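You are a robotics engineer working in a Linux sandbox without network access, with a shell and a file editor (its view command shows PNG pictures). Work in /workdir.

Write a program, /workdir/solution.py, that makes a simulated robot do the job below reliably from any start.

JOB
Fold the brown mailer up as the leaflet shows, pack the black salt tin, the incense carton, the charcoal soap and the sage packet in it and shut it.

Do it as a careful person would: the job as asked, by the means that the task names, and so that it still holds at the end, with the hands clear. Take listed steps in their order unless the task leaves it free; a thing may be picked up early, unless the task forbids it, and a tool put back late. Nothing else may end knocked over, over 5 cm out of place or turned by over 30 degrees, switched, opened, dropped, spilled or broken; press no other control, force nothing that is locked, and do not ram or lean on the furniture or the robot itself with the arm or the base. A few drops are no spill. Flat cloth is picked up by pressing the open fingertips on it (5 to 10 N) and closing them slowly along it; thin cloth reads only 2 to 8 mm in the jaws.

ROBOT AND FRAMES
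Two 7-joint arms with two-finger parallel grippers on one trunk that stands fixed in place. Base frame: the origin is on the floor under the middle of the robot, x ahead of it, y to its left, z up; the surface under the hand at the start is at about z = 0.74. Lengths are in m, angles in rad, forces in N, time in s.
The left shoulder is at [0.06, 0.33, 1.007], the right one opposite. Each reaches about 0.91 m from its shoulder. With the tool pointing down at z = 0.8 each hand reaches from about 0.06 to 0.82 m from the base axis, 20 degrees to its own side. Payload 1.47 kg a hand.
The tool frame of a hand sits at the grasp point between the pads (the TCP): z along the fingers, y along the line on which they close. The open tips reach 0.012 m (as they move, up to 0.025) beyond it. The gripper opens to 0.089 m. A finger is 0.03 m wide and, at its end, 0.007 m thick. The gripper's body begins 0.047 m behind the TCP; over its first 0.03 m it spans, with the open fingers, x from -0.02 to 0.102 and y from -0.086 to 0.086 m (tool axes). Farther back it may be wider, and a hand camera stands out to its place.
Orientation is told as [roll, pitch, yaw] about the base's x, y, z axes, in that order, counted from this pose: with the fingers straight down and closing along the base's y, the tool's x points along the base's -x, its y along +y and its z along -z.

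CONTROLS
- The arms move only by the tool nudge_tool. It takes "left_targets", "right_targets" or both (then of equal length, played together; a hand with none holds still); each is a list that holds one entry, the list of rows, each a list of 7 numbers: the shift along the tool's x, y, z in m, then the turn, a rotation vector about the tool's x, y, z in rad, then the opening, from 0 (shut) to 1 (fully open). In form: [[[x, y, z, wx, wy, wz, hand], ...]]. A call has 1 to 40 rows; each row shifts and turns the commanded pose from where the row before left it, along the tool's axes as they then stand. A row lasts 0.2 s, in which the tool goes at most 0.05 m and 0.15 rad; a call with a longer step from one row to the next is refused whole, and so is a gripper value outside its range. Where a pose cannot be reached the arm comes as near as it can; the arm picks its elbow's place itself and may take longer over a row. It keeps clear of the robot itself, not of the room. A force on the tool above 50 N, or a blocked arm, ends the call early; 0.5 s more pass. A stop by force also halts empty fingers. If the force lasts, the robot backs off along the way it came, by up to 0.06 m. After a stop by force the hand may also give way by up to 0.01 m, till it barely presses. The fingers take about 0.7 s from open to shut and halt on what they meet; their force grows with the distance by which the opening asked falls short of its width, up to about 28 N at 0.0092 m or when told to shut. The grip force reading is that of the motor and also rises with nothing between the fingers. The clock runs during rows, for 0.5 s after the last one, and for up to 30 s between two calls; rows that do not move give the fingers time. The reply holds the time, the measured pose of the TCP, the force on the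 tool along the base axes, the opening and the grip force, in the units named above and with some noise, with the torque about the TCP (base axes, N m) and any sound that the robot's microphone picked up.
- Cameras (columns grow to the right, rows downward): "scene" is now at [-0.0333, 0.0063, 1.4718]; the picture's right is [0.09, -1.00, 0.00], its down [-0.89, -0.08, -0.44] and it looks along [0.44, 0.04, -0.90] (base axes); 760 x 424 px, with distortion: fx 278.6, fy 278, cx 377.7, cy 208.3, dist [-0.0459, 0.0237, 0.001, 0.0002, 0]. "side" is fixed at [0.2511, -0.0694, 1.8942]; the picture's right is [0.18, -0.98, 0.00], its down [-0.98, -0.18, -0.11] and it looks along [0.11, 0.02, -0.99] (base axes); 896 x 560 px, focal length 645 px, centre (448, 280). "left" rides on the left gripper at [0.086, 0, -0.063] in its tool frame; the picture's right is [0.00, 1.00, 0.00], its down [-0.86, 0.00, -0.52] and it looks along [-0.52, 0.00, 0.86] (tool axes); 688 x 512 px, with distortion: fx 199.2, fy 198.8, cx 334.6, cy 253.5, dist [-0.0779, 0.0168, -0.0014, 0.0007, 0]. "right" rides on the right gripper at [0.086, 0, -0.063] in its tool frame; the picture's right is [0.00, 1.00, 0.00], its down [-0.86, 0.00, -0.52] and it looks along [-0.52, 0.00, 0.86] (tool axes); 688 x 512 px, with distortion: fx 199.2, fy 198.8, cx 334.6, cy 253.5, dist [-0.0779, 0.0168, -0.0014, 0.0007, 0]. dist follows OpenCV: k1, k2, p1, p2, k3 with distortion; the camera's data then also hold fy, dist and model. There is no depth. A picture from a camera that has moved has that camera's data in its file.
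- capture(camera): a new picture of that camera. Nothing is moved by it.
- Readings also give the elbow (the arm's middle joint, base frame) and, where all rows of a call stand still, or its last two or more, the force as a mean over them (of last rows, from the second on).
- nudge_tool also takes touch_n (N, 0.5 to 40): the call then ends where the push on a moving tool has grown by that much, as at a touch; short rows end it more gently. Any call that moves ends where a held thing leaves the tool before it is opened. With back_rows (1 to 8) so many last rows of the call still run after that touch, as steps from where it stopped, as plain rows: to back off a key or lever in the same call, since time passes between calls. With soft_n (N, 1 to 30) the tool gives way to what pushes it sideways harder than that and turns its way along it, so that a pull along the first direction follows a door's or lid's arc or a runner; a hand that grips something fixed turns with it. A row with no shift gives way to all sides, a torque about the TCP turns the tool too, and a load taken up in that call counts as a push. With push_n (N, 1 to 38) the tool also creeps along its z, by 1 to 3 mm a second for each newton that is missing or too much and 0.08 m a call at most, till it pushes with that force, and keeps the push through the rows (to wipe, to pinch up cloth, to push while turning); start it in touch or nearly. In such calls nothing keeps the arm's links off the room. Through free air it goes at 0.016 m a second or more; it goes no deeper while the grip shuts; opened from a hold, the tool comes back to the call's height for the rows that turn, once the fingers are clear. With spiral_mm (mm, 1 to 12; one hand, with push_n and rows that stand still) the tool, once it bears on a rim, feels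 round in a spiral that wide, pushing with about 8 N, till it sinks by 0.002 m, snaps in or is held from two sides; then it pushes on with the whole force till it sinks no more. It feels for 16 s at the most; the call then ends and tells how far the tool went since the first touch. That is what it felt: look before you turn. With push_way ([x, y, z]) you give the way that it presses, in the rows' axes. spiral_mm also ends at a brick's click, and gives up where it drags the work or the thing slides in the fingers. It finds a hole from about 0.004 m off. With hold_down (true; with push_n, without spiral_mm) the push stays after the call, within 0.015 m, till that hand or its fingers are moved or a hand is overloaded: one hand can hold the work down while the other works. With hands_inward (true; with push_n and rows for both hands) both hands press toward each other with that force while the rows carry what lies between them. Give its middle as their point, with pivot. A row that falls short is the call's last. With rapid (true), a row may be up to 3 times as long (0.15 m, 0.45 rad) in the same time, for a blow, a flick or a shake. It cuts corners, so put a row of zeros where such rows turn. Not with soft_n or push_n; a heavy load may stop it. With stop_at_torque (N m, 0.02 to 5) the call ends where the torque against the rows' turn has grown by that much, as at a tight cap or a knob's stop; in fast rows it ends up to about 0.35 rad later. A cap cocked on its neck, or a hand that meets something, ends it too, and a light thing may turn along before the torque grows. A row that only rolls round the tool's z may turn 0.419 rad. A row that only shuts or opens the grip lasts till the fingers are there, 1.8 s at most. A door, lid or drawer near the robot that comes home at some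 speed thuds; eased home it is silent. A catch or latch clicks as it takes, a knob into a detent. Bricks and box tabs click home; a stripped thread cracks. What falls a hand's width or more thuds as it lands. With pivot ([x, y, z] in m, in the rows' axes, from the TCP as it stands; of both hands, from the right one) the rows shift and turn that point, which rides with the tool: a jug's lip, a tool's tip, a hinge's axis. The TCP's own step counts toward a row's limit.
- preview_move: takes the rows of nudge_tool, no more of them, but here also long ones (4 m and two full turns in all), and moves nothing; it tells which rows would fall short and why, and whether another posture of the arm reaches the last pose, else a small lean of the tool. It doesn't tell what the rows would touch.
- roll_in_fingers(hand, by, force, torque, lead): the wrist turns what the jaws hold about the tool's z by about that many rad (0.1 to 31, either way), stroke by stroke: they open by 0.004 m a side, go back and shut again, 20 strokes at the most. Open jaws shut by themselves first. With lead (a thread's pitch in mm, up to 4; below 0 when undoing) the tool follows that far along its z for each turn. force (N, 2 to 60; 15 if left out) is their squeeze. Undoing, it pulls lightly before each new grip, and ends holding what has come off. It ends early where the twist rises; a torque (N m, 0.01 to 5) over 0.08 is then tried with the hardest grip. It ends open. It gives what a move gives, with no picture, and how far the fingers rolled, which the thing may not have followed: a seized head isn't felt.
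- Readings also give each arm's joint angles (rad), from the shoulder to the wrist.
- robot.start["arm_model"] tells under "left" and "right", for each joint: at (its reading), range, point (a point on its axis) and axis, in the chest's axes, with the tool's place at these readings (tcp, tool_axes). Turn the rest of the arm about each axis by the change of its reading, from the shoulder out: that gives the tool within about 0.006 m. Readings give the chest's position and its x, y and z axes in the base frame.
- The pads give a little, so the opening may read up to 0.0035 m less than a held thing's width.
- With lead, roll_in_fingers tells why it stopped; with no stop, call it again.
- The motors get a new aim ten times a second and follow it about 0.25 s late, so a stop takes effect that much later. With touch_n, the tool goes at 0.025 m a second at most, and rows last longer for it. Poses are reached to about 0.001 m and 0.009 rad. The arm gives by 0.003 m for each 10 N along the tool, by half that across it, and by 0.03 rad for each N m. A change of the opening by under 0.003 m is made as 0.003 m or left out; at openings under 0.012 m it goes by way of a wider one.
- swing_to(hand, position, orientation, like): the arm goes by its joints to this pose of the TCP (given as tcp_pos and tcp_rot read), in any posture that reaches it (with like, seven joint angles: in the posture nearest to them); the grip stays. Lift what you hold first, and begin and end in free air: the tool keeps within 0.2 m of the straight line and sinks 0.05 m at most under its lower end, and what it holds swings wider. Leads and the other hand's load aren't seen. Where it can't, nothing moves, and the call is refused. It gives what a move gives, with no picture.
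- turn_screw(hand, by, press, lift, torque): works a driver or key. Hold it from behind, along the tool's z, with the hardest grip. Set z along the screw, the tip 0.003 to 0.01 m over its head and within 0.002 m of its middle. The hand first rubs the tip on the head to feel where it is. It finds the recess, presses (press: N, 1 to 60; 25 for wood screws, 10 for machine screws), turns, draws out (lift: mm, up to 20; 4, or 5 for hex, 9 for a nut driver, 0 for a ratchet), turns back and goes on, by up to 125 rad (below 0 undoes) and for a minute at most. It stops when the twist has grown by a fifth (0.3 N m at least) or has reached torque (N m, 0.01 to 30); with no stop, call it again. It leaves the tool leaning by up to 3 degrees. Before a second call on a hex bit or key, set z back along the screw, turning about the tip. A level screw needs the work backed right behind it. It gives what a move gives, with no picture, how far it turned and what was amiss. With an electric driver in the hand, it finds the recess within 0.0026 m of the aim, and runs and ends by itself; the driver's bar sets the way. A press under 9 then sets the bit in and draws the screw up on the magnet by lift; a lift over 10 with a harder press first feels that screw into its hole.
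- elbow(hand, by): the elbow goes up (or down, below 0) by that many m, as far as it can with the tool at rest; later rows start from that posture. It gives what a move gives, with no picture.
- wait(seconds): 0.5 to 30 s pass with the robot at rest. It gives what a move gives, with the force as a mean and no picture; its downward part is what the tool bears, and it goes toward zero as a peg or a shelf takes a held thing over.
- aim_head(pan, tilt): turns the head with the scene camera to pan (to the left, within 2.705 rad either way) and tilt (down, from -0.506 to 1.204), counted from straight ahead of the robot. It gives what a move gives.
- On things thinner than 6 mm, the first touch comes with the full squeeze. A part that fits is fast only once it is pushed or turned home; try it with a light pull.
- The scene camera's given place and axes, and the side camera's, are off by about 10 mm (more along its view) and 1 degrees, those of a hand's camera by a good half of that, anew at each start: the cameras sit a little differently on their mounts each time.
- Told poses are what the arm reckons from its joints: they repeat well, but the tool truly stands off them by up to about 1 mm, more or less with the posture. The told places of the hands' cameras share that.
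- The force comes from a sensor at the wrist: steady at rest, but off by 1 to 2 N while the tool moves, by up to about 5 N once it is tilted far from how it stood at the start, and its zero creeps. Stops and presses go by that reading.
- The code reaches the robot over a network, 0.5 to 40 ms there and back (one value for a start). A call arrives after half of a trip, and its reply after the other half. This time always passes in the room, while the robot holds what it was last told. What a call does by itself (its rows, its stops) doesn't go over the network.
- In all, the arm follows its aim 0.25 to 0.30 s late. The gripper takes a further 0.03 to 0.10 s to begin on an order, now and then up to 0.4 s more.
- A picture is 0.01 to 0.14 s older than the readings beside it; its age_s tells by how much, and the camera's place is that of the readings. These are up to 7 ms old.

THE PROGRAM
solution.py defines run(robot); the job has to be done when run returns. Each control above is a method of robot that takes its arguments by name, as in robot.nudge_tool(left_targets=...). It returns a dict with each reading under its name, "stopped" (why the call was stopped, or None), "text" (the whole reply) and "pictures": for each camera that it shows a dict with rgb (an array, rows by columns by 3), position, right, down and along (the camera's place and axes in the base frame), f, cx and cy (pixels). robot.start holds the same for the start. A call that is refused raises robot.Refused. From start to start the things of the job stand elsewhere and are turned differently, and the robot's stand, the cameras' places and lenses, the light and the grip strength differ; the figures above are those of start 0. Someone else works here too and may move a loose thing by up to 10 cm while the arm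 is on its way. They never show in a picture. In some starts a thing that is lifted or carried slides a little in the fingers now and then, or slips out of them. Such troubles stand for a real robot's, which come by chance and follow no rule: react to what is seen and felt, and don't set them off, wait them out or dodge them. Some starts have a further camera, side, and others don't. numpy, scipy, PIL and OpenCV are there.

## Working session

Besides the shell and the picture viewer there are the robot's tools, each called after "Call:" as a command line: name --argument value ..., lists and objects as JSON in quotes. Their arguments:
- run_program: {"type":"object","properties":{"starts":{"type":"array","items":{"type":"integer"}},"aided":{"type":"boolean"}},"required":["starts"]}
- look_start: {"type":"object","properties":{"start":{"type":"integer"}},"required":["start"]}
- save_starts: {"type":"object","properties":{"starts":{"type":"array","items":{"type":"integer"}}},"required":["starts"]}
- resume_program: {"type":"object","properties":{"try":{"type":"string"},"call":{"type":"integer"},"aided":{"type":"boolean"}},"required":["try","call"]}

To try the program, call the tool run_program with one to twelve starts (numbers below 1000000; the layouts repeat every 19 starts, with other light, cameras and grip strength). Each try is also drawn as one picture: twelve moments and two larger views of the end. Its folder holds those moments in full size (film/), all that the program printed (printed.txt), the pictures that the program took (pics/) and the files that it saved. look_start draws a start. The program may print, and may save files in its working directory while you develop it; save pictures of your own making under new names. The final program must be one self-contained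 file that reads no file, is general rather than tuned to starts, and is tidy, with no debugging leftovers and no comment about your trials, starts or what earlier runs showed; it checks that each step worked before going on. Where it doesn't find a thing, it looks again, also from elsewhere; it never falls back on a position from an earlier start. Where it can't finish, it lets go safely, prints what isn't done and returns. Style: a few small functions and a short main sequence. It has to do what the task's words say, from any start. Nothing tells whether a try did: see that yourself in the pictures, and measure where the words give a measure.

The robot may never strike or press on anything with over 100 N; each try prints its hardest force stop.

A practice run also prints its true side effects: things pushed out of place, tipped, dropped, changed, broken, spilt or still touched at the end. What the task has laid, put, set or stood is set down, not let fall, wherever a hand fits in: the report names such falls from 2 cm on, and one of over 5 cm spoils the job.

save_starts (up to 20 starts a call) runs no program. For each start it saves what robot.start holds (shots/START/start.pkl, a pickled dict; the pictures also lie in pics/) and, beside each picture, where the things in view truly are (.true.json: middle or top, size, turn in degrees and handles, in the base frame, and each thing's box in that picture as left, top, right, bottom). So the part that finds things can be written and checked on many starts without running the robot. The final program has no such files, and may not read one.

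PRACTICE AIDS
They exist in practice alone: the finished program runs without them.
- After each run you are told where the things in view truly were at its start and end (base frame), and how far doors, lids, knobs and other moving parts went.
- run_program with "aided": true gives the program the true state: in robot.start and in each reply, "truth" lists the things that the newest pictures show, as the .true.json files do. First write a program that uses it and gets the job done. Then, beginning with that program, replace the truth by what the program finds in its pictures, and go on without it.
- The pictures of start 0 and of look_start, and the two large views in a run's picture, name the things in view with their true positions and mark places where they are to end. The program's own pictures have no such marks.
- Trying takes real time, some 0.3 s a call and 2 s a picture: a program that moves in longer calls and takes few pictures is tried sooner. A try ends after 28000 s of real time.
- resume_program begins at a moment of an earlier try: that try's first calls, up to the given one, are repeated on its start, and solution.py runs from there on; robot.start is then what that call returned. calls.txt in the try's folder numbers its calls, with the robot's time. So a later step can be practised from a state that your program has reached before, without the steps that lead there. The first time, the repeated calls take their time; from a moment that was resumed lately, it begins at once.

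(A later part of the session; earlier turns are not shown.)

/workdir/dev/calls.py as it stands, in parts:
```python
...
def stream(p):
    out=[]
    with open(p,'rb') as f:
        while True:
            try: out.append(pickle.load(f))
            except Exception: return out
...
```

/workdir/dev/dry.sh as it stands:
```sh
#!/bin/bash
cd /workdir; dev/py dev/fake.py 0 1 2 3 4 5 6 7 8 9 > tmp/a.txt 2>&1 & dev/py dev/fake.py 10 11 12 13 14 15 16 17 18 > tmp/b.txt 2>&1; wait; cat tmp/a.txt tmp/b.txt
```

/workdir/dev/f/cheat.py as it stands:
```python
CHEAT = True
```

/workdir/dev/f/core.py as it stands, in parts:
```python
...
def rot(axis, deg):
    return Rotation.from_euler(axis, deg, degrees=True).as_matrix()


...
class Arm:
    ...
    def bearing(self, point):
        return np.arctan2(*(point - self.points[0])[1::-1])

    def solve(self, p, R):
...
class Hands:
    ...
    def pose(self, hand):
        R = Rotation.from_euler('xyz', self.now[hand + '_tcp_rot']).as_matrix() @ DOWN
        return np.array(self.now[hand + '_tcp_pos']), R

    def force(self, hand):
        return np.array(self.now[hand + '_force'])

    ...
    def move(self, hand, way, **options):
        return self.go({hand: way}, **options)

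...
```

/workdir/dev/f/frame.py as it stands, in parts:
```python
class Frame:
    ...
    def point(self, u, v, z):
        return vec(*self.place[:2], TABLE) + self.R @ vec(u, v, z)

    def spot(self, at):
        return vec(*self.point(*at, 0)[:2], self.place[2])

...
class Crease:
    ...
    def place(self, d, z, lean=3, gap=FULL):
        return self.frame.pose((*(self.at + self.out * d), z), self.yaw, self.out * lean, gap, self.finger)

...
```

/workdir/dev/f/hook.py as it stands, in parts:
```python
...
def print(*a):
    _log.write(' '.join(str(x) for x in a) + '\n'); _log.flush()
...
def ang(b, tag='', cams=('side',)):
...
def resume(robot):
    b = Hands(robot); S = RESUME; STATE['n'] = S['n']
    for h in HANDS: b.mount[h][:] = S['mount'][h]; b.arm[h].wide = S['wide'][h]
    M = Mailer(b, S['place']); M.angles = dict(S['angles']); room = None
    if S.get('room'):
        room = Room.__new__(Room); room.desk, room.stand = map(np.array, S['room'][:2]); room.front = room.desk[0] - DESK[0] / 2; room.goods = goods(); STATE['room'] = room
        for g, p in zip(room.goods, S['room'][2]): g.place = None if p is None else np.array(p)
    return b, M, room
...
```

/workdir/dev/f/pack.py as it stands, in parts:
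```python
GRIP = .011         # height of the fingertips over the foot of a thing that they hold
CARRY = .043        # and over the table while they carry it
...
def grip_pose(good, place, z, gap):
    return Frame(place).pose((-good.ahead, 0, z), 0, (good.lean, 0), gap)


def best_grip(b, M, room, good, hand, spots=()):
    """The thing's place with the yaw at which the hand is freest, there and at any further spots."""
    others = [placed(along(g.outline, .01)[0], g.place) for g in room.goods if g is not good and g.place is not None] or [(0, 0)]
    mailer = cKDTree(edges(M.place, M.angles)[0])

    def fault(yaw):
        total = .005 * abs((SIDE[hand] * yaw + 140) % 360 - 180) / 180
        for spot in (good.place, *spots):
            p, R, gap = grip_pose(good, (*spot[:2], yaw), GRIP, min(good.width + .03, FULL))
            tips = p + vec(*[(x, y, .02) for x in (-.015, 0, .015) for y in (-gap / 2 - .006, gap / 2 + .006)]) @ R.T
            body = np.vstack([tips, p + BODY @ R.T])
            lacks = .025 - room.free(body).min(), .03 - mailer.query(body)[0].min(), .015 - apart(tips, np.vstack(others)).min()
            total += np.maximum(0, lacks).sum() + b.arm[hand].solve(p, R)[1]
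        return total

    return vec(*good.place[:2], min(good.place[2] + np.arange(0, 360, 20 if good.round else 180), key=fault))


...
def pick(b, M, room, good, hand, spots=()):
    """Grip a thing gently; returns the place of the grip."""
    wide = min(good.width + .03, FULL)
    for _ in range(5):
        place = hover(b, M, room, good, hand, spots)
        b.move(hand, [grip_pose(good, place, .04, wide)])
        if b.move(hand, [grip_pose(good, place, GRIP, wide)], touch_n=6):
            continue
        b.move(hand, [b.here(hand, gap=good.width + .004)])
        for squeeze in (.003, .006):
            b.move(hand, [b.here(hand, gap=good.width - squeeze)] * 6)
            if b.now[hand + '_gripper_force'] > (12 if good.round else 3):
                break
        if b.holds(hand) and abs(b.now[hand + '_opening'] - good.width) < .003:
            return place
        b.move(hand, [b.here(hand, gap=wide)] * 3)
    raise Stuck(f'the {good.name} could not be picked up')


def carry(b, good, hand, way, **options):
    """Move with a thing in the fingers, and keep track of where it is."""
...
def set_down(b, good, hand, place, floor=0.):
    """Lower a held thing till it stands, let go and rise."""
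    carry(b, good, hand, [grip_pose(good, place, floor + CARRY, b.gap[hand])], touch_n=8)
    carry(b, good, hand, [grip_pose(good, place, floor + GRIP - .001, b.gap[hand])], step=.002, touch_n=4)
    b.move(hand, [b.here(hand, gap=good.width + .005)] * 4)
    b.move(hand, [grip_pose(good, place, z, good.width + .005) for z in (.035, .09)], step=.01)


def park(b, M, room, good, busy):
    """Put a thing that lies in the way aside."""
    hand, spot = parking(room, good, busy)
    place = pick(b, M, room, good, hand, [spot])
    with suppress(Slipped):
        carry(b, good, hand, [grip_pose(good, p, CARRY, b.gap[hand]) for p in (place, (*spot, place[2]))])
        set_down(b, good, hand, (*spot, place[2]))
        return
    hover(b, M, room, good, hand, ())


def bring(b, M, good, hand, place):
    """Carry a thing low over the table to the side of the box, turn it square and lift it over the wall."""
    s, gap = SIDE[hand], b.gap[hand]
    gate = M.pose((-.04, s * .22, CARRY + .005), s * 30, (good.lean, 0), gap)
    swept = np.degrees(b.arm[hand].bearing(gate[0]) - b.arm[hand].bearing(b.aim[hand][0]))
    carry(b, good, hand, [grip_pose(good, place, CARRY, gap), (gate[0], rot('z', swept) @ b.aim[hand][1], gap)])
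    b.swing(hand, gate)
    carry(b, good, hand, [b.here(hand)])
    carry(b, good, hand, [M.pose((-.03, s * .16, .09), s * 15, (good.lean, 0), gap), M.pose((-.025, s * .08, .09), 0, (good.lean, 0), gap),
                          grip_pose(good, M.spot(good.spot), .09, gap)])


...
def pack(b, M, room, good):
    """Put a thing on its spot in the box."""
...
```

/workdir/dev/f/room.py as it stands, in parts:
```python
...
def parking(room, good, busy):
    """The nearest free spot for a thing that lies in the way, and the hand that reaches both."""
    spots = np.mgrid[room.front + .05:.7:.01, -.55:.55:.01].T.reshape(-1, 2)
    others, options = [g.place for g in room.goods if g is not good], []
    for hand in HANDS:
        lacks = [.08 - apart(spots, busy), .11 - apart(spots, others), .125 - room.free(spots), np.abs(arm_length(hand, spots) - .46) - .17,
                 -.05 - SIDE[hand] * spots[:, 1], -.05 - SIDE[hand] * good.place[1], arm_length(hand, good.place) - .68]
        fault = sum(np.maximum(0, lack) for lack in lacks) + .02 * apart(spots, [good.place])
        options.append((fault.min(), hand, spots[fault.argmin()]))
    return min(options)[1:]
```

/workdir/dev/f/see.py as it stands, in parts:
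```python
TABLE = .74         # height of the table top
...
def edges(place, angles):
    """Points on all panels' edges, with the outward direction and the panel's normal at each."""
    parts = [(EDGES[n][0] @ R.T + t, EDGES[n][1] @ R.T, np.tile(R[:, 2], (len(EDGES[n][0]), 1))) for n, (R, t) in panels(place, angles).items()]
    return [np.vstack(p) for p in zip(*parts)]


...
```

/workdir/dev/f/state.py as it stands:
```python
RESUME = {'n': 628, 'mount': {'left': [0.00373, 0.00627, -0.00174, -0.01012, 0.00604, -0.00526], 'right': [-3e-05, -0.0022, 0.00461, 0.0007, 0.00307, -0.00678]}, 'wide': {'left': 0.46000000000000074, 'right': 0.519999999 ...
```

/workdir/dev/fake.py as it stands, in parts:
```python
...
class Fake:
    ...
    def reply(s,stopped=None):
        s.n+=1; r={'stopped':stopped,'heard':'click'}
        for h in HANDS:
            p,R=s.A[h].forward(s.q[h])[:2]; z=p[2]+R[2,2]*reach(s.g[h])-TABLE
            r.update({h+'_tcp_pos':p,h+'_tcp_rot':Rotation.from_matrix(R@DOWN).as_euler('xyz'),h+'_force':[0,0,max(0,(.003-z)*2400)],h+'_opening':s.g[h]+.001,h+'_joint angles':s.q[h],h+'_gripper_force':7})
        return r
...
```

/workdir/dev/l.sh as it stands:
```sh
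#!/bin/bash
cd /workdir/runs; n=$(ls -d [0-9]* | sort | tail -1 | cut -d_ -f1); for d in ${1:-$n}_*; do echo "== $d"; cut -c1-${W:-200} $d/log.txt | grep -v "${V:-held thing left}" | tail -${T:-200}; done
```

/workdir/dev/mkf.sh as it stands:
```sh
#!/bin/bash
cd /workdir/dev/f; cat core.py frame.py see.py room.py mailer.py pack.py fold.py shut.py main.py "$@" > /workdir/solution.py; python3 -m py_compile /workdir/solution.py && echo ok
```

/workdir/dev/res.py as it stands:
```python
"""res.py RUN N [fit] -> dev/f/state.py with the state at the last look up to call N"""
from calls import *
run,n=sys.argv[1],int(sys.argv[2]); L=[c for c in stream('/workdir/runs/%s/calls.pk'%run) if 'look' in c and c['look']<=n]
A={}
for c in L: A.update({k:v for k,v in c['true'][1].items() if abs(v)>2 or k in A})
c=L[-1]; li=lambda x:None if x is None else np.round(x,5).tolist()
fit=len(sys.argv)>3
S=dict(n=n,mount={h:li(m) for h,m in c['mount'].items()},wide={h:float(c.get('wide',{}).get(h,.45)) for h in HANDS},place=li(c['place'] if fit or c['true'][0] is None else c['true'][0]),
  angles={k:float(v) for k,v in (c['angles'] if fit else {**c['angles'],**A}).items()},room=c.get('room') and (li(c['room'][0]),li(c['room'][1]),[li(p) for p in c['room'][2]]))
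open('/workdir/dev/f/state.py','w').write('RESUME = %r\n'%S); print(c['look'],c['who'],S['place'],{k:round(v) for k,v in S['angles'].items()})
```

```bash
cd /workdir; sed -i "s/h+'_gripper_force':7/h+'_gripper_force':13/" dev/fake.py; sed -i "s/good.width) < .003:/good.width) < .005:/" dev/f/pack.py; dev/dry.sh
```

```text
0 t 789 n 470 room[survey:r]=5 j4[front_wall:l]=93 j4[front_ear:l]=16 room[back_ear:r]=9 j4[bring/carry:l]=65 j4[pack/bring:l]=50
1 t 787 n 470 
2 t 808 n 486 elbow[pick/hover:l]=10 elbow[slide:l]=10 elbow[front_ear:l]=10
3 t 785 n 470 elbow[front_ear:l]=10
4 t 785 n 470 elbow[survey:l]=10 elbow[front_ear:l]=10
5 t 804 n 486 j7[bring/carry:l]=33 j4[pack/bring:l]=96 j7[pack/bring:l]=85
6 t 753 n 454 elbow[front_ear:l]=10 j4[pack/pick:r]=77 j4[bring/carry:r]=82
7 t 779 n 470 
8 t 788 n 470 elbow[slide:l]=10 j7[front_wall:l]=91 elbow[front_ear:l]=10 j4[bring/carry:l]=88 j4[pack/bring:l]=57
9 t 779 n 470 j4[pick/hover:l]=59 j4[park/pick:l]=-5 j4[park/carry:l]=-21 j7[park/carry:l]=-230 j7[set_down/carry:l]=-370 j7[park/set_down:l]=-315 j7[home:l]=-168
10 t 837 n 498 elbow[survey:l]=10 elbow[home:l]=-4 elbow[front_wall/home:l]=-1 elbow[front_ear:l]=10
11 t 810 n 486 
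12 t 811 n 486 
13 t 781 n 470 j4[pack/bring:l]=96
14 t 843 n 500 elbow[survey:l]=5 elbow[home:l]=7 elbow[front_wall/home:l]=-10 elbow[back_ear/home:l]=4
15 t 830 n 502 
16 t 833 n 500 
17 t 780 n 470 
18 t 831 n 500 
```

```bash
cd /workdir; python3 - <<'E'
p='dev/f/core.py'; s=open(p).read()
s=s.replace("""        return np.arctan2(*(point - self.points[0])[1::-1])
""","""        return np.arctan2(point[1] - self.points[0][1], point[0] - self.points[0][0])

    def swept(self, start, end):
        \"\"\"By how many degrees the hand turns if it goes from one spot to another with its wrist still.\"\"\"
        return np.degrees(self.bearing(end) - self.bearing(start))
""")
open(p,'w').write(s)
p='dev/f/pack.py'; s=open(p).read()
s=s.replace("""    mailer = cKDTree(edges(M.place, M.angles)[0])
""","""    mailer = edges(M.place, M.angles)[0]
    mailer = cKDTree(mailer * (mailer[:, 2:] > TABLE + .01))
""")
s=s.replace("grip_pose(good, (*spot[:2], yaw), GRIP","grip_pose(good, (*spot[:2], yaw + b.arm[hand].swept(good.place, spot)), GRIP")
s=s.replace("""    with suppress(Slipped):
        carry(b, good, hand, [grip_pose(good, p, CARRY, b.gap[hand]) for p in (place, (*spot, place[2]))])
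        set_down(b, good, hand, (*spot, place[2]))
""","""    spot = (*spot, place[2] + b.arm[hand].swept(place, spot))
    with suppress(Slipped):
        carry(b, good, hand, [grip_pose(good, p, CARRY, b.gap[hand]) for p in (place, spot)])
        set_down(b, good, hand, spot)
""")
s=s.replace("""    gate = M.pose((-.04, s * .22, CARRY + .005), s * 30, (good.lean, 0), gap)
    swept = np.degrees(b.arm[hand].bearing(gate[0]) - b.arm[hand].bearing(b.aim[hand][0]))
    carry(b, good, hand, [grip_pose(good, place, CARRY, gap), (gate[0], rot('z', swept) @ b.aim[hand][1], gap)])
""","""    gate = M.pose((-.025, s * .235, CARRY + .005), s * 30, (good.lean, 0), gap)
    carry(b, good, hand, [grip_pose(good, place, CARRY, gap), (gate[0], rot('z', b.arm[hand].swept(place, gate[0])) @ b.aim[hand][1], gap)])
""")
open(p,'w').write(s)
E
dev/dry.sh; dev/mkf.sh hook.py cheat.py
```

```text
0 t 790 n 470 room[survey:r]=5 j4[front_wall:l]=93 j4[front_ear:l]=16 room[back_ear:r]=9
1 t 789 n 470 
2 t 811 n 486 elbow[pick/hover:l]=10 elbow[slide:l]=10 elbow[front_ear:l]=10
3 t 788 n 470 elbow[pick/hover:l]=10 elbow[front_ear:l]=10
4 t 787 n 470 elbow[survey:l]=10 elbow[front_ear:l]=10
5 t 805 n 486 
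6 t 756 n 454 elbow[front_ear:l]=10 j4[pack/pick:r]=77 j4[bring/carry:r]=82
7 t 781 n 470 
8 t 789 n 470 elbow[slide:l]=10 j7[front_wall:l]=91 elbow[front_ear:l]=10 j4[pack/bring:l]=90
9 t 782 n 470 room[home:l]=4 room[park/carry:l]=4 room[set_down/carry:l]=4 room[park/set_down:l]=4
10 t 839 n 498 elbow[survey:l]=10 elbow[home:l]=-4 elbow[front_wall/home:l]=-1 elbow[front_ear:l]=10
11 t 812 n 486 
12 t 810 n 486 
13 t 781 n 470 
14 t 844 n 500 elbow[survey:l]=5 elbow[home:l]=7 elbow[pick/hover:l]=10 elbow[front_wall/home:l]=-10 elbow[back_ear/home:l]=4
15 t 830 n 502 
16 t 834 n 500 
17 t 780 n 470 
18 t 833 n 500 
ok
```

```bash
cd /workdir; sed -i "s/.125 - room.free(spots)/.15 - room.free(spots)/" dev/f/room.py; dev/dry.sh | sed 's/elbow\[[a-z_/:]*\]=10//g' | grep '\['; dev/mkf.sh hook.py cheat.py
```

```text
0 t 790 n 470 room[survey:r]=5 j4[front_wall:l]=93 j4[front_ear:l]=16 room[back_ear:r]=9
    for n in map(int,sys.argv[1:]): F=trial(n)
10 t 839 n 498  elbow[home:l]=-4 elbow[front_wall/home:l]=-1 
    for n in map(int,sys.argv[1:]): F=trial(n)
ok
```

Call:
run_program --starts '[1,10,4]' --aided true

```text
start 1: the program crashed; ended at 685 s after 441 calls; force stops 0; side effects: order box right front ear is still touched; order box right back ear is still touched; order box left roll is still touched; order box right dust is still touched; picture: runs/070_start1/film.png
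truly, at the start (base frame, m): brown mailer middle [0.419, -0.018, 0.741], turned -98.0 degrees; black salt tin middle [0.571, 0.159, 0.749], turned 100.0 degrees; brown mailer inside top [0.423, -0.019, 0.743], turned -98.0 degrees; incense carton middle [0.728, 0.147, 0.749], turned 42.0 degrees; charcoal soap middle [0.416, -0.448, 0.749], turned 25.0 degrees; sage packet middle [0.523, -0.347, 0.749], turned 99.0 degrees; brown mailer left lid wing middle [0.606, 0.063, 0.741], turned to 0.0 degrees (shut 90.0, open 0.0); brown mailer right inner wall middle [0.393, -0.21, 0.741], turned to 0.0 degrees (shut 90.0, open 0.0); brown mailer left back ear middle [0.52, 0.084, 0.741], turned to 0.0 degrees (shut 90.0, open 0.0); brown mailer right wall top middle [0.397, -0.177, 0.741], turned to 0.0 degrees (shut 90.0, open 0.0); brown mailer left inner wall middle [0.445, 0.174, 0.741], turned to 0.0 degrees (shut 90.0, open 0.0); brown mailer left wall top middle [0.44, 0.14, 0.741], turned to 0.0 degrees (shut 90.0, open 0.0); leaflet middle [0.716, -0.421, 0.873], turned -91.0 degrees; brown mailer right back ear middle [0.489, -0.144, 0.741], turned to 0.0 degrees (shut 90.0, open 0.0); brown mailer left outer wall middle [0.435, 0.106, 0.741], turned to -0.0 degrees (shut 90.0, open 0.0); brown mailer right outer wall middle [0.402, -0.142, 0.741], turned to -0.0 degrees (shut 90.0, open 0.0)
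truly, at the end (base frame, m): brown mailer middle [0.436, 0.104, 0.741], turned -91.0 degrees; black salt tin middle [0.65, 0.392, 0.75], turned 121.0 degrees; brown mailer inside top [0.44, 0.104, 0.743], turned -91.0 degrees; incense carton middle [0.68, 0.319, 0.749], turned 57.0 degrees; charcoal soap middle [0.416, -0.448, 0.749], turned 25.0 degrees; sage packet middle [0.523, -0.347, 0.749], turned 99.0 degrees; brown mailer left wall top middle [0.437, 0.195, 0.806], turned to 70.4 degrees (shut 90.0, open 0.0); brown mailer right back ear middle [0.466, 0.012, 0.771], turned to 86.3 degrees (shut 90.0, open 0.0); brown mailer right front ear middle [0.404, 0.014, 0.771], turned to 87.0 degrees (shut 90.0, open 0.0); brown mailer left inner wall middle [0.437, 0.19, 0.776], turned to 106.3 degrees (shut 90.0, open 0.0); brown mailer right outer wall middle [0.434, -0.014, 0.76], turned to 36.6 degrees (shut 90.0, open 0.0); brown mailer left outer wall middle [0.437, 0.198, 0.773], turned to 89.7 degrees (shut 90.0, open 0.0); brown mailer left front ear middle [0.407, 0.195, 0.771], turned to 89.5 degrees (shut 90.0, open 0.0); brown mailer right wall top middle [0.434, -0.042, 0.781], turned to 5.8 degrees (shut 90.0, open 0.0); brown mailer left back ear middle [0.468, 0.194, 0.771], turned to 89.5 degrees (shut 90.0, open 0.0); brown mailer left lid wing middle [0.494, 0.209, 0.86], turned to -1.0 degrees (shut 90.0, open 0.0)
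truly, parts that move: brown mailer left lid wing turns from 90 (shut) to 0 (open) degrees: 0 at the start, -1.1 to 0.1 on the way, -1 at the end; brown mailer right inner wall turns from 90 (shut) to 0 (open) degrees: 0 at the start, 0 to 41.5 on the way, 18.8 at the end; brown mailer left back ear turns from 90 (shut) to 0 (open) degrees: 0 at the start, -1.2 to 134.3 on the way, 89.5 at the end; brown mailer right wall top turns from 90 (shut) to 0 (open) degrees: 0 at the start, -0.3 to 16.8 on the way, 5.8 at the end; brown mailer left inner wall turns from 90 (shut) to 0 (open) degrees: 0 at the start, 0 to 109.8 on the way, 106.3 at the end; brown mailer left wall top turns from 90 (shut) to 0 (open) degrees: 0 at the start, -0.2 to 98.2 on the way, 70.4 at the end; brown mailer right back ear turns from 90 (shut) to 0 (open) degrees: 0 at the start, -1.6 to 133.4 on the way, 86.3 at the end; brown mailer left outer wall turns from 90 (shut) to 0 (open) degrees: -0 at the start, -0 to 91.4 on the way, 89.7 at the end
Traceback (most recent call last):
  File "solution.py", line 1090, in run
    fold_up(b, M)
    ~~~~~~~^^^^^^
  File "solution.py", line 984, in fold_up
    roll_in(b, 'left', M)
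    ~~~~~~~^^^^^^^^^^^^^^
  File "solution.py", line 965, in roll_in
    raise Stuck(f'the {hand} wall did not lock')
<run_path>.Stuck: the left wall did not lock

start 10: the program crashed; ended at 880 s after 572 calls; force stops 0; side effects: none; picture: runs/070_start10/film.png
truly, at the start (base frame, m): brown mailer middle [0.411, -0.191, 0.741], turned 27.0 degrees; black salt tin middle [0.405, 0.337, 0.749], turned -137.0 degrees; brown mailer inside top [0.409, -0.188, 0.743], turned 27.0 degrees; incense carton middle [0.371, 0.241, 0.749], turned 161.0 degrees; charcoal soap middle [0.537, -0.342, 0.749], turned 8.0 degrees; sage packet middle [0.397, -0.411, 0.749], turned -97.0 degrees; brown mailer right lid wing middle [0.425, 0.012, 0.741], turned to 0.0 degrees (shut 90.0, open 0.0); brown mailer tuck flap middle [0.293, 0.038, 0.741], turned to -0.0 degrees (shut 90.0, open 0.0); brown mailer lid middle [0.331, -0.036, 0.741], turned to -0.0 degrees (shut 90.0, open 0.0); brown mailer front wall middle [0.451, -0.269, 0.741], turned to 0.0 degrees (shut 90.0, open 0.0); brown mailer left front ear middle [0.348, -0.321, 0.741], turned to -0.0 degrees (shut 90.0, open 0.0); brown mailer left outer wall middle [0.299, -0.248, 0.741], turned to -0.0 degrees (shut 90.0, open 0.0); brown mailer right back ear middle [0.473, -0.062, 0.741], turned to 0.0 degrees (shut 90.0, open 0.0); brown mailer left wall top middle [0.268, -0.264, 0.741], turned to -0.0 degrees (shut 90.0, open 0.0); brown mailer back wall middle [0.37, -0.113, 0.741], turned to -0.0 degrees (shut 90.0, open 0.0); brown mailer left back ear middle [0.269, -0.166, 0.741], turned to 0.0 degrees (shut 90.0, open 0.0)
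truly, at the end (base frame, m): brown mailer middle [0.394, 0.031, 0.741], turned -88.0 degrees; black salt tin middle [0.691, 0.359, 0.75], turned -135.0 degrees; brown mailer inside top [0.398, 0.031, 0.743], turned -88.0 degrees; incense carton middle [0.408, 0.065, 0.752], turned 1.0 degrees; charcoal soap middle [0.537, -0.342, 0.749], turned 8.0 degrees; sage packet middle [0.397, -0.411, 0.749], turned -97.0 degrees; brown mailer tuck flap middle [0.445, 0.033, 0.942], turned to 8.7 degrees (shut 90.0, open 0.0); brown mailer left lid wing middle [0.447, 0.138, 0.86], turned to -1.1 degrees (shut 90.0, open 0.0); brown mailer right lid wing middle [0.455, -0.072, 0.86], turned to -1.1 degrees (shut 90.0, open 0.0); brown mailer left wall top middle [0.391, 0.122, 0.805], turned to 89.9 degrees (shut 90.0, open 0.0); brown mailer lid middle [0.45, 0.033, 0.859], turned to 1.7 degrees (shut 90.0, open 0.0); brown mailer right wall top middle [0.398, -0.059, 0.805], turned to 89.1 degrees (shut 90.0, open 0.0); brown mailer left outer wall middle [0.391, 0.125, 0.773], turned to 89.6 degrees (shut 90.0, open 0.0); brown mailer left inner wall middle [0.391, 0.118, 0.774], turned to 89.5 degrees (shut 90.0, open 0.0); brown mailer right outer wall middle [0.398, -0.062, 0.773], turned to 89.6 degrees (shut 90.0, open 0.0); brown mailer right inner wall middle [0.397, -0.055, 0.774], turned to 90.2 degrees (shut 90.0, open 0.0)
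truly, parts that move: brown mailer right lid wing turns from 90 (shut) to 0 (open) degrees: 0 at the start, -1.1 to 0.2 on the way, -1.1 at the end; brown mailer tuck flap turns from 90 (shut) to 0 (open) degrees: -0 at the start, -0 to 27 on the way, 8.7 at the end; brown mailer lid turns from 90 (shut) to 0 (open) degrees: -0 at the start, -2.5 to 16 on the way, 1.7 at the end; brown mailer front wall turns from 90 (shut) to 0 (open) degrees: 0 at the start, 0 to 140 on the way, 90.4 at the end; brown mailer left front ear turns from 90 (shut) to 0 (open) degrees: -0 at the start, -10.4 to 124.8 on the way, 89.5 at the end; brown mailer left outer wall turns from 90 (shut) to 0 (open) degrees: -0 at the start, -0 to 91.4 on the way, 89.6 at the end; brown mailer right back ear turns from 90 (shut) to 0 (open) degrees: 0 at the start, -1.6 to 133.5 on the way, 89.5 at the end; brown mailer left wall top turns from 90 (shut) to 0 (open) degrees: -0 at the start, -0.2 to 98.3 on the way, 89.9 at the end
Traceback (most recent call last):
  File "solution.py", line 1092, in run
    pack(b, M, room, good)
    ~~~~^^^^^^^^^^^^^^^^^^
  File "solution.py", line 770, in pack
    place = pick(b, M, room, good, hand)
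  File "solution.py", line 1179, in _w
    r = f(*a, **k); b = STATE['b']
  File "solution.py", line 692, in pick
    place = hover(b, M, room, good, hand, spots)
  File "solution.py", line 681, in hover
    good.place = room.find(good, [b.view(hand)], place) or room.find(good, views, place) or room.seek(good, survey(b, .05))
                                                                                            ~~~~~~~~~^^^^^^^^^^^^^^^^^^^^^^
  File "solution.py", line 487, in seek
    raise Stuck(f'the {good.name} is not to be seen')
<run_path>.Stuck: the incense carton is not to be seen

start 4: the program crashed; ended at 99 s after 65 calls; force stops 0; side effects: none; picture: runs/070_start4/film.png
truly, at the start (base frame, m): brown mailer middle [0.477, -0.071, 0.741], turned -116.0 degrees; black salt tin middle [0.622, 0.19, 0.749], turned 125.0 degrees; brown mailer inside top [0.481, -0.073, 0.743], turned -116.0 degrees; incense carton middle [0.492, 0.218, 0.749], turned -90.0 degrees; charcoal soap middle [0.399, -0.412, 0.749], turned 147.0 degrees; sage packet middle [0.535, -0.429, 0.749], turned 103.0 degrees; brown mailer left front ear middle [0.451, 0.071, 0.741], turned to -0.0 degrees (shut 90.0, open 0.0); brown mailer left outer wall middle [0.533, 0.041, 0.741], turned to -0.0 degrees (shut 90.0, open 0.0); brown mailer left wall top middle [0.548, 0.072, 0.741], turned to 0.0 degrees (shut 90.0, open 0.0); brown mailer left inner wall middle [0.564, 0.103, 0.741], turned to 0.0 degrees (shut 90.0, open 0.0); brown mailer front wall middle [0.399, -0.032, 0.741], turned to 0.0 degrees (shut 90.0, open 0.0); brown mailer left back ear middle [0.606, -0.006, 0.741], turned to 0.0 degrees (shut 90.0, open 0.0); brown mailer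 right inner wall middle [0.391, -0.245, 0.741], turned to 0.0 degrees (shut 90.0, open 0.0); brown mailer right wall top middle [0.407, -0.214, 0.741], turned to 0.0 degrees (shut 90.0, open 0.0); brown mailer back wall middle [0.557, -0.11, 0.741], turned to -0.0 degrees (shut 90.0, open 0.0); brown mailer right outer wall middle [0.422, -0.183, 0.741], turned to -0.0 degrees (shut 90.0, open 0.0)
truly, at the end (base frame, m): brown mailer middle [0.477, -0.071, 0.741], turned -116.0 degrees; black salt tin middle [0.349, 0.309, 0.75], turned 133.0 degrees; brown mailer inside top [0.481, -0.073, 0.743], turned -116.0 degrees; incense carton middle [0.65, 0.298, 0.749], turned -79.0 degrees; charcoal soap middle [0.399, -0.412, 0.749], turned 147.0 degrees; sage packet middle [0.535, -0.429, 0.749], turned 103.0 degrees; brown mailer right wall top middle [0.407, -0.214, 0.741], turned to 0.0 degrees (shut 90.0, open 0.0); brown mailer right outer wall middle [0.422, -0.183, 0.741], turned to -0.0 degrees (shut 90.0, open 0.0); brown mailer right inner wall middle [0.391, -0.245, 0.741], turned to 0.0 degrees (shut 90.0, open 0.0); brown mailer right front ear middle [0.349, -0.136, 0.741], turned to -0.0 degrees (shut 90.0, open 0.0); brown mailer right back ear middle [0.504, -0.212, 0.741], turned to 0.0 degrees (shut 90.0, open 0.0); brown mailer front wall middle [0.399, -0.032, 0.741], turned to 0.0 degrees (shut 90.0, open 0.0); brown mailer back wall middle [0.557, -0.11, 0.741], turned to -0.0 degrees (shut 90.0, open 0.0); brown mailer right lid wing middle [0.588, -0.243, 0.741], turned to 0.0 degrees (shut 90.0, open 0.0); brown mailer left front ear middle [0.451, 0.071, 0.741], turned to -0.0 degrees (shut 90.0, open 0.0); brown mailer lid middle [0.634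, -0.148, 0.741], turned to -0.0 degrees (shut 90.0, open 0.0)
truly, parts that move: brown mailer left front ear turns from 90 (shut) to 0 (open) degrees: -0 at the start, -0 to -0 on the way, -0 at the end; brown mailer left outer wall turns from 90 (shut) to 0 (open) degrees: -0 at the start, -0 to -0 on the way, -0 at the end; brown mailer left wall top turns from 90 (shut) to 0 (open) degrees: 0 at the start, 0 to 0 on the way, 0 at the end; brown mailer left inner wall turns from 90 (shut) to 0 (open) degrees: 0 at the start, 0 to 0 on the way, 0 at the end; brown mailer front wall turns from 90 (shut) to 0 (open) degrees: 0 at the start, 0 to 0 on the way, 0 at the end; brown mailer left back ear turns from 90 (shut) to 0 (open) degrees: 0 at the start, 0 to 0 on the way, 0 at the end; brown mailer right inner wall turns from 90 (shut) to 0 (open) degrees: 0 at the start, 0 to 0 on the way, 0 at the end; brown mailer right wall top turns from 90 (shut) to 0 (open) degrees: 0 at the start, 0 to 0 on the way, 0 at the end
Traceback (most recent call last):
  File "solution.py", line 1088, in run
    make_room(b, M, room)
    ~~~~~~~~~^^^^^^^^^^^^
  File "solution.py", line 622, in make_room
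    home(b, hand, work)
    ~~~~^^^^^^^^^^^^^^^
  File "solution.py", line 595, in home
    b.move(hand, [(p, turned(np.cross(Q[:, 2], R[:, 2])) @ Q, gap)])
    ~~~~~~^^^^^^^^^^^^^^^^^^^^^^^^^^^^^^^^^^^^^^^^^^^^^^^^^^^^^^^^^^
  File "solution.py", line 146, in move
    return self.go({hand: way}, **options)
           ~~~~~~~^^^^^^^^^^^^^^^^^^^^^^^^
  File "solution.py", line 1135, in _loud_go
    if r and ('limit' in self.now['stopped'] or 'blocked' in self.now['stopped']): raise RuntimeError(self.now['stopped'])
                                                                                   ^^^^^^^^^^^^^^^^^^^^^^^^^^^^^^^^^^^^^^^
RuntimeError: stopped in row 2 (left hand): the arm was blocked (forearm on something outside); the commanded pose is now the measured one
```

```bash
cd /workdir; W=150 dev/l.sh | grep -v "fold_up/\(front\|back\|hold\)\|make_room e"; dev/py dev/calls.py 070_start4 58 66 lj
```

```text
== 070_start1
18 calibrate [ 0.419 -0.018 -7.611] [-0.3  0.2  0.4] [array([-3.1,  0.6, -2.6, -0.6,  0.8,  0.2]), array([ 0.1, -5.7,  5.2, -0. ,  0.1, -0.2])]
18 find incense carton e [0.  0.7 2. ]
18 find charcoal soap e [0.6 2.5 1. ]
18 find sage packet e [0.4 0.8 1. ]
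18 find black salt tin e [-0.8  0.5  0. ]
work [0.44 0.11 0.  ] desk [ 0.59 -0.08  0.  ] stand [ 0.72  -0.423  2.   ]
31 find incense carton e [-0.9  0.9  0. ]
35 pick incense carton left [ 0.727  0.148 42.   ] 0.0356 6.5
54 find black salt tin e [-0.6 -0.8  0. ]
65 find black salt tin e [-0.4 -0.2  0. ]
70 find black salt tin e [-4.9 -1.9  0. ]
75 pick black salt tin left [ 0.611  0.198 60.   ] 0.0484 20.2
101 slide {'left': (0, 0.195), 'right': (0, -0.195)} [ 0.419 -0.018 -7.702] [0.44 0.11 0.  ]
120 slide {'left': (0, 0.195), 'right': (0, -0.195)} [ 0.443  0.1   -1.811] [0.44 0.11 0.  ]
147 calibrate [ 0.442  0.107 -0.444] [-0.   0.   0.6] [array([-2.8,  0.3, -3. , -0.6,  0.8,  0.2]), array([ 0.2, -6.2,  5.6, -0. ,  0.1, -0.2])]
325 fold_up/side_up/hold e[ 0.1 -0.4 -0. ] lfe=83/71 lid=4/-3 rbe=81/99 rfe=83/98
356 fold_up/side_up e[-0.   0.8 -0.2] lbe=82/101 lfe=83/105 ll=17/31 lr=9/0 lw=47/47
370 fold_up/side_up/hold e[-1.4  0.   0.2] lbe=82/97 lfe=83/112 ll=17/-24 rbe=81/82
401 fold_up/side_up e[ 0.5 -3.6  0.3] lfe=83/70 ll=16/26 lw=47/43 rfe=83/88 rl=19/38 rr=6/-2 rw=48/47
    cheat
    cheat
== 070_start10
18 calibrate [  0.41   -0.191 116.943] [-1.1  0.3 -0.1] [array([ 3.5, -0.2, 12.4, -0.2, -0.3, -0.2]), array([ 2.7,  1.9, -5.9, -0.1, -0.2, -0.3])]
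18 find incense carton e [ 1.  -1.5 -1. ]
18 find charcoal soap e [-0.7  1.5 -2. ]
18 find sage packet e [1.4 6.2 1. ]
18 find black salt tin e [ 0.9 -0.1  0. ]
work [0.4  0.04 0.  ] desk [ 0.54  -0.115  0.   ] stand [ 0.7   -0.458  0.   ]
31 find incense carton e [ 0.9 -0.6  1. ]
35 pick incense carton left [  0.372   0.24  162.   ] 0.0356 6.7
54 find black salt tin e [-1.5 -2.1  0. ]
58 pick black salt tin left [ 0.403  0.335 40.   ] 0.0484 17.0
83 slide {'left': (0.255, 0), 'right': (-0.09, -0.05)} [  0.41   -0.191 116.995] [ 0.431 -0.07  68.247]
102 slide {'left': (0.255, 0), 'right': (-0.09, 0.05)} [ 0.428 -0.126 95.675] [ 0.439 -0.043 47.838]
122 slide {'left': (0.255, 0), 'right': (-0.09, -0.05)} [ 0.442 -0.098 81.758] [ 0.417 -0.018 34.066]
142 slide {'left': (0, 0.195), 'right': (0, -0.195)} [ 0.423 -0.033 44.701] [0.4  0.04 0.  ]
161 slide {'left': (0, 0.195), 'right': (0, -0.195)} [0.401 0.03  8.24 ] [0.4  0.04 0.  ]
188 calibrate [0.402 0.038 1.998] [ 0.1  0.5 -0. ] [array([ 3.3, -0.3, 12.1, -0.2, -0.3, -0.1]), array([ 3.4,  1.2, -6.8, -0.2, -0.2, -0.4])]
366 fold_up/side_up/hold e[ 0.7  0.3 -0.2] rbe=81/82 rfe=83/82
399 fold_up/side_up e[ 0.3  0.4 -0.3] ll=15/57 lr=11/-2 lw=47/46 rbe=81/94 rfe=83/89
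413 fold_up/side_up/hold e[ 0.   0.7 -0.2] lbe=81/88 lfe=80/95 ll=15/20 lid=3/-3
444 fold_up/side_up e[-0.4 -4.4 -0. ] lfe=80/66 ll=15/40 lr=11/4 lw=47/42 rfe=83/151 rl=15/30 rr=9/-1 rw=47/48
    cheat
  #475 fold_up/roll_in: heard: click, click
490 fold_up e[0.7 2.5 0.2] lfe=90/86 lw=90/94 lid=2/5 tuck=9/4
    cheat
  #505 fold_up/roll_in: heard: click, click
524 fold_up e[ 0.3  1.5 -0. ] lfe=90/84 ll=90/15 lr=90/63 lw=90/94 rfe=90/83 rl=90/20 rr=89/68 rw=90/95
529 find incense carton e [0.5 0.3 1. ]
533 pick incense carton left [  0.611   0.3   176.   ] 0.0356 6.5
539 pack e[ 0.6  2.4 -0.4] lbe=90/79 lr=90/74 lid=2/7
    held incense carton [2.  0.5 5.5] 0
547 pack/look_inside e[ 0.8  2.8 -0.4] lr=90/77 lid=2/8 rl=90/98 rr=89/90
    cheat
548 find incense carton None
548 inside incense carton None
554 find incense carton None
554 find incense carton None
572 find incense carton None
== 070_start4
18 calibrate [  0.478  -0.072 -26.325] [ 0.8 -0.8 -0.3] [array([ 8.3, -3.5,  3. , -0.8, -0.4, -0. ]), array([-2. , -1.3, -3. , -0.1,  0.3, -0.6])]
18 find incense carton e [-0. -1.  0.]
18 find charcoal soap e [ 0.5 -1.  -1. ]
18 find sage packet e [ 0.9 -0.8  1. ]
18 find black salt tin e [-0.4 -0.9  0. ]
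work [0.44 0.06 0.  ] desk [ 0.59 -0.13  0.  ] stand [ 0.735 -0.478  2.   ]
31 find incense carton e [-0.5  0.6  0. ]
35 pick incense carton left [ 0.491  0.219 90.   ] 0.0356 7.6
54 find black salt tin e [-0.7 -0.4  0. ]
58 pick black salt tin left [ 0.621  0.19  40.   ] 0.0481 17.1
  #65 make_room/home: stopped in row 2 (left hand): the arm was blocked (forearm on something outside); the commanded pose is now the measured one
58 pick nu |l tip[ 16.1 298.9   4.2] g48 F[0.2 0.1 0.3] q[ 0.33  0.56 -0.04  1.93 -0.4   0.55 -1.81]
59 carry nu |l tip[-281.2  286.8   42.9] g48 F[ 0.  -0.1 -0.4] q[ 0.25 -0.35 -0.11  2.96 -0.62  0.46 -1.58]
60 carry nu |l tip[-281.3  286.8   42.7] g48 F[ 0.1 -0.  -0.4] q[ 0.25 -0.35 -0.11  2.96 -0.62  0.46 -1.58]
61 carry nu |l tip[-281.1  286.7    9.6] g48 F[-0.1 -0.  -0.2] q[ 0.15 -0.18 -0.06  2.95 -0.82  0.31 -1.41]
62 set_down nu |l tip[-281.3  286.5   10.6] g54 F[0.  0.  0.1] q[ 0.15 -0.18 -0.06  2.95 -0.82  0.31 -1.41]
63 set_down nu |l tip[-282.2  286.9   89.6] g54 F[-0.  -0.4 -0.1] q[ 0.32 -0.55 -0.14  2.94 -0.49  0.68 -1.7 ]
64 rise nu |l tip[-281.5  286.1   97.9] g54 F[-0.  -0.1 -0.3] q[ 0.33 -0.57 -0.14  2.92 -0.48  0.72 -1.71]
65 home nu |l tip[-279.3  294.   111.2] g77 F[ 0.2 -0.1 -0.2] q[ 0.24 -0.56 -0.07  2.89 -0.38  0.74 -1.81]
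```

```bash
cd /workdir
dev/py - <<'E'
from calls import *
for c in stream('runs/070_start4/calls.pk'):
    if c.get('n') in (63,64,65): print(c['n'],c['left_elbow'])
E
dev/py dev/calls.py 070_start1 417 441 l;  dev/py dev/calls.py 070_start10 460 480 l; grep -v "fold_up/\(front\|back\|hold\)\|make_room e" runs/070_start1/log.txt | tail -3; grep hold_ears runs/070_start1/log.txt runs/070_start10/log.txt
```

```text
63 [-0.04, 0.3708, 1.2839]
64 [-0.046, 0.3742, 1.281]
65 [-0.0459, 0.3599, 1.2842]
  look 417 [ 0.435  0.104 -1.   ] {'right back ear': 85, 'right front ear': 86, 'right wall': 35, 'right rim': 6, 'right lining': 19, 'back': 90, 'front': 91, 'tuck': 11}
419 swing sw |l tip[ -7.9 228.2 192.2] g89 F[ 0.1  0.  -0.7]
420 settle nu |l tip[ -7.5 227.9  60.2] g0 F[ 0.  -0.2 -0.3]
421 settle nu |l tip[ -8. 228.  60.] g0 F[-0.3 -0.2 -0.3]
422 roll_in nu |l tip[ -8.3 105.6  78.3] g0 F[0.4 0.6 0.4]
423 roll_in nu |l tip[-6.4 76.3 66.7] g0 F[-0.7  2.4  6.6]
424 roll_in nu |l tip[-8.4 94.7 72.4] g36 F[-1.1 -0.3  2.4]
425 roll_in nu |l tip[-7.6 86.5 50.4] g20 F[-1.7 -0.3  7.1]
426 roll_in nu |l tip[-8.1 81.7  7.7] g32 F[ 0.4 -1.   0.6]
427 roll_in nu |l tip[-8.8 89.  14.7] g14 F[-0.7 -2.2 -2.3]
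428 roll_in nu |l tip[-8.  89.9 16.3] g12 F[-0.1  0.1 -0.3]
429 roll_in nu |l tip[-6.8 90.8 10.8] g9 F[-8.1  5.4 23. ]
430 roll_in nu |l tip[-7.8 90.1  7.3] g18 F[ 0.  -0.3 -0.2]
431 roll_in nu |l tip[-8.5 88.9 15.6] g13 F[-1.2  1.7 -0.5]
432 roll_in nu |l tip[-5.8 90.6  6.5] g9 F[-2.1  4.8 11.1]
433 roll_in nu |l tip[-7.9 89.9  7.2] g18 F[-0.2 -0.   0. ]
434 roll_in nu |l tip[-8.  89.9  7.6] g30 F[-0.2 -0.  -0.5]
435 rise nu |l tip[-7.9 89.5 85.4] g30 F[-0.2 -0.3  0. ]
436 settle nu |l tip[-8.3 89.5 79.9] g0 F[-0.1 -0.1 -0.2]
437 settle nu |l tip[-8.1 89.9 80. ] g0 F[-0.5  0.3 -0.4]
438 touch nu |l tip[-8.8 89.6 68.3] g0 F[-0.7  1.1  1. ]
439 hold_down nu |l tip[-7.5 89.3 68. ] g0 F[-2.9  0.5  8.1]
440 hold_down nu |l tip[-7.5 89.3 67.8] g0 F[-4.1  1.7 19.2]
441 hold_down nu |l tip[-7.5 89.2 67.7] g0 F[-1.   1.2 20.7]
  look 460 [0.396 0.033 2.   ] {'right back ear': 85, 'right front ear': 86, 'right wall': 34, 'right rim': 9, 'right lining': 15, 'back': 90, 'front': 91, 'tuck': 10}
462 swing sw |l tip[ -8.6 228.7 192.4] g89 F[-0.1  0.3 -0.6]
463 settle nu |l tip[ -8.9 228.7  60.4] g0 F[-0.2  0.2 -0.7]
464 settle nu |l tip[ -7.3 228.8  59.3] g0 F[ 0.   0.6 -0.5]
465 roll_in nu |l tip[ -7.4 105.1  79. ] g0 F[0.3 1.3 0.2]
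466 roll_in nu |l tip[-6.1 76.2 67.5] g0 F[-1.1  4.3  8.8]
467 roll_in nu |l tip[-7.6 94.  73.8] g36 F[0.3 0.1 1.9]
468 roll_in nu |l tip[-7.1 86.4 52.4] g20 F[-2.2  1.2  8.1]
469 roll_in nu |l tip[-7.3 81.5  7.5] g31 F[-1.1 -1.   0.4]
470 roll_in nu |l tip[-6.9 88.7 15.7] g12 F[-0.3  0.3 -1.3]
471 roll_in nu |l tip[-8.1 88.9 17.2] g12 F[-0.  -0.3 -1. ]
472 roll_in nu |l tip[-8.9 90.1 14.8] g10 F[ 0.2 -0.  -0.2]
473 roll_in nu |l tip[-8.2 90.3  8.2] g18 F[-0.1  0.1 -0.4]
474 roll_in nu |l tip[-8.3 89.3 16.9] g12 F[-0.4  0.4 -0.4]
475 roll_in nu |l tip[-6.6 90.1 10.8] g9 F[-6.1  5.  22.1]
476 roll_in nu |l tip[-8.3 90.   7.4] g18 F[-0.2  0.1 -0.5]
477 roll_in nu |l tip[-8.4 90.1  7.8] g30 F[-0.3  0.2 -0.7]
478 rise nu |l tip[-8.7 89.9 85.3] g30 F[-0.2  0.1 -0.6]
479 settle nu |l tip[-8.1 89.7 80.8] g0 F[-0.1  0.  -0.4]
480 settle nu |l tip[-7.7 89.7 79.5] g0 F[-0.2  0.2 -0.4]
    cheat
    cheat
  #428 fold_up/roll_in: stopped in row 3 (left hand): the held thing left the tool; the commanded pose is now the measured one
runs/070_start1/log.txt:417 fold_up/hold_ears e[ 2.5 10.4  0.5] back=90/99 front=91/91 lid=-1/-15 rbe=85/109 rfe=86/76 rl=19/10 rr=6/-6 rw=35/62 tuck=11/22
runs/070_start10/log.txt:460 fold_up/hold_ears e[-0.5  0.3 -0. ] back=90/90 front=91/91 lid=-2/-2 rbe=85/80 rfe=86/60 rr=9/-17 rw=34/33 tuck=10/11
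```

```bash
cd /workdir; dev/py - <<'E'
from calls import *
for run,a,b in (('070_start1',426,433),('070_start10',469,476),('070_start10',499,506),('068_start0',403,409),('068_start0',433,439)):
  print(run)
  for c in stream('runs/%s/calls.pk'%run):
    if a<=c.get('n',0)<=b:
        h='left' if 'left_targets' in c['args'] else 'right'; print('  ',c['n'],h,'ask %.1f'%(c['args'][h+'_targets'][0][-1][6]*88.8),c[h+'_opening'],c[h+'_gripper_force'],c[h+'_force'])
E
dev/py dev/res.py 070_start1 426; cat > dev/f/e.py <<'E'
def run(robot):
    b, M, room = resume(robot); hand = 'left'; s = 1
    def at(d, z, gap=0., lean=0, yaw=0):
        return M.pose((-.008, s * (.0932 + d), z), s * yaw, (0, s * lean), gap, -s)
    def say(t): ang(b, '%s o%.1f gf%.1f F%s' % (t, b.now['left_opening'] * 1e3, b.now['left_gripper_force'], b.force(hand)), ('right', 'left', 'side'))
    say('start')
    for gap in (.027, .024, .021, .018, .015, .012, .009, .006, .003):
        b.move(hand, [at(-.0032 - gap / 2 + max(0, .0047 - gap / 2), min(.017, .021 - .4 * gap), gap)] * 4); say(gap)
        if b.clicks: return
    for gap in (.006, .009, .012, .015):
        b.move(hand, [at(-.0032 - gap / 2 + max(0, .0047 - gap / 2), .017, gap)] * 4); say(gap)
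        if b.clicks: return
E
sed -i 's/-.0032 - gap \/ 2 + max(0, .0047 - gap \/ 2)/min(.0015 - gap, -.0032 - gap \/ 2) if gap < .0094 else .0015 - gap/' dev/f/e.py; sed -i 's/at(min(.0015 - gap, -.0032 - gap \/ 2) if gap < .0094 else .0015 - gap,/at(min(.0015 - gap, -.0032 - gap \/ 2),/' dev/f/e.py; cat dev/f/e.py | grep "at(min"; dev/mkf.sh hook.py cheat.py state.py e.py
```

```text
070_start1
   426 left ask 32.0 0.0317 0.5 [0.4, -1.0, 0.6]
   427 left ask 12.0 0.0136 5.5 [-0.7, -2.2, -2.3]
   428 left ask 12.0 0.0121 0.3 [-0.1, 0.1, -0.3]
   429 left ask 3.0 0.0092 19.0 [-8.0, 5.5, 23.0]
   430 left ask 18.0 0.0185 0.0 [0.0, -0.3, -0.2]
   431 left ask 12.0 0.0128 1.2 [-1.2, 1.7, -0.5]
   432 left ask 3.0 0.0092 8.7 [-2.0, 4.8, 11.1]
   433 left ask 18.0 0.0176 0.0 [-0.2, 0.0, 0.0]
070_start10
   469 left ask 32.0 0.0312 0.9 [-1.1, -1.0, 0.4]
   470 left ask 12.0 0.012 0.9 [-0.3, 0.3, -1.3]
   471 left ask 12.0 0.012 1.0 [0.0, -0.3, -1.0]
   472 left ask 3.0 0.0096 3.6 [0.2, 0.0, -0.2]
   473 left ask 18.0 0.018 0.0 [-0.1, 0.1, -0.4]
   474 left ask 12.0 0.012 0.0 [-0.4, 0.4, -0.4]
   475 left ask 3.0 0.0092 16.6 [-6.3, 4.8, 22.1]
   476 left ask 18.0 0.0184 0.0 [-0.2, 0.1, -0.5]
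070_start10
   499 right ask 32.0 0.0316 0.5 [-0.7, 0.8, 1.6]
   500 right ask 12.0 0.0136 5.8 [-0.9, 2.9, -1.8]
   501 right ask 12.0 0.0128 4.4 [-0.7, 2.8, -1.9]
   502 right ask 3.0 0.0092 19.3 [-6.3, -8.0, 18.1]
   503 right ask 18.0 0.0184 0.0 [-0.5, 0.1, 0.1]
   504 right ask 12.0 0.0124 0.3 [-1.0, -0.7, 0.3]
   505 right ask 3.0 0.0096 19.6 [-10.2, -8.8, 24.7]
   506 right ask 18.0 0.0184 0.0 [-0.6, 0.2, 0.3]
068_start0
   403 left ask 12.0 0.012 0.5 [0.5, 0.3, 0.0]
   404 left ask 12.0 0.012 0.2 [0.3, 0.5, -0.4]
   405 left ask 3.0 0.0092 15.2 [-5.8, 7.0, 23.4]
   406 left ask 18.0 0.0184 0.0 [0.0, -0.1, 0.1]
   407 left ask 12.0 0.012 0.9 [-0.1, 1.6, -0.7]
   408 left ask 3.0 0.0092 15.4 [-6.2, 7.7, 23.9]
   409 left ask 18.0 0.0184 0.0 [-0.1, 0.2, 0.4]
068_start0
   433 right ask 12.0 0.0156 7.6 [-0.1, 2.5, -3.8]
   434 right ask 12.0 0.0144 5.2 [0.1, 2.9, -4.2]
   435 right ask 3.0 0.0092 16.5 [-5.5, -9.0, 16.1]
   436 right ask 18.0 0.0184 0.1 [-0.2, 0.1, -1.6]
   437 right ask 12.0 0.012 1.0 [-0.3, -1.9, -2.6]
   438 right ask 3.0 0.0092 16.2 [-7.8, -11.1, 23.2]
   439 right ask 18.0 0.0176 0.1 [-0.4, 0.0, -1.6]
417 fold_up/hold_ears [0.435, 0.104, -1.0] {'front': 91, 'left front ear': 83, 'right front ear': 86, 'tuck': 11, 'back': 90, 'lid': -1, 'left back ear': 82, 'right back ear': 85, 'left wall': 47, 'left rim': 9, 'left lining': 16, 'right wall': 35, 'right rim': 6, 'right lining': 19}
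        b.move(hand, [at(min(.0015 - gap, -.0032 - gap / 2), min(.017, .021 - .4 * gap), gap)] * 4); say(gap)
        b.move(hand, [at(min(.0015 - gap, -.0032 - gap / 2), .017, gap)] * 4); say(gap)
ok
```

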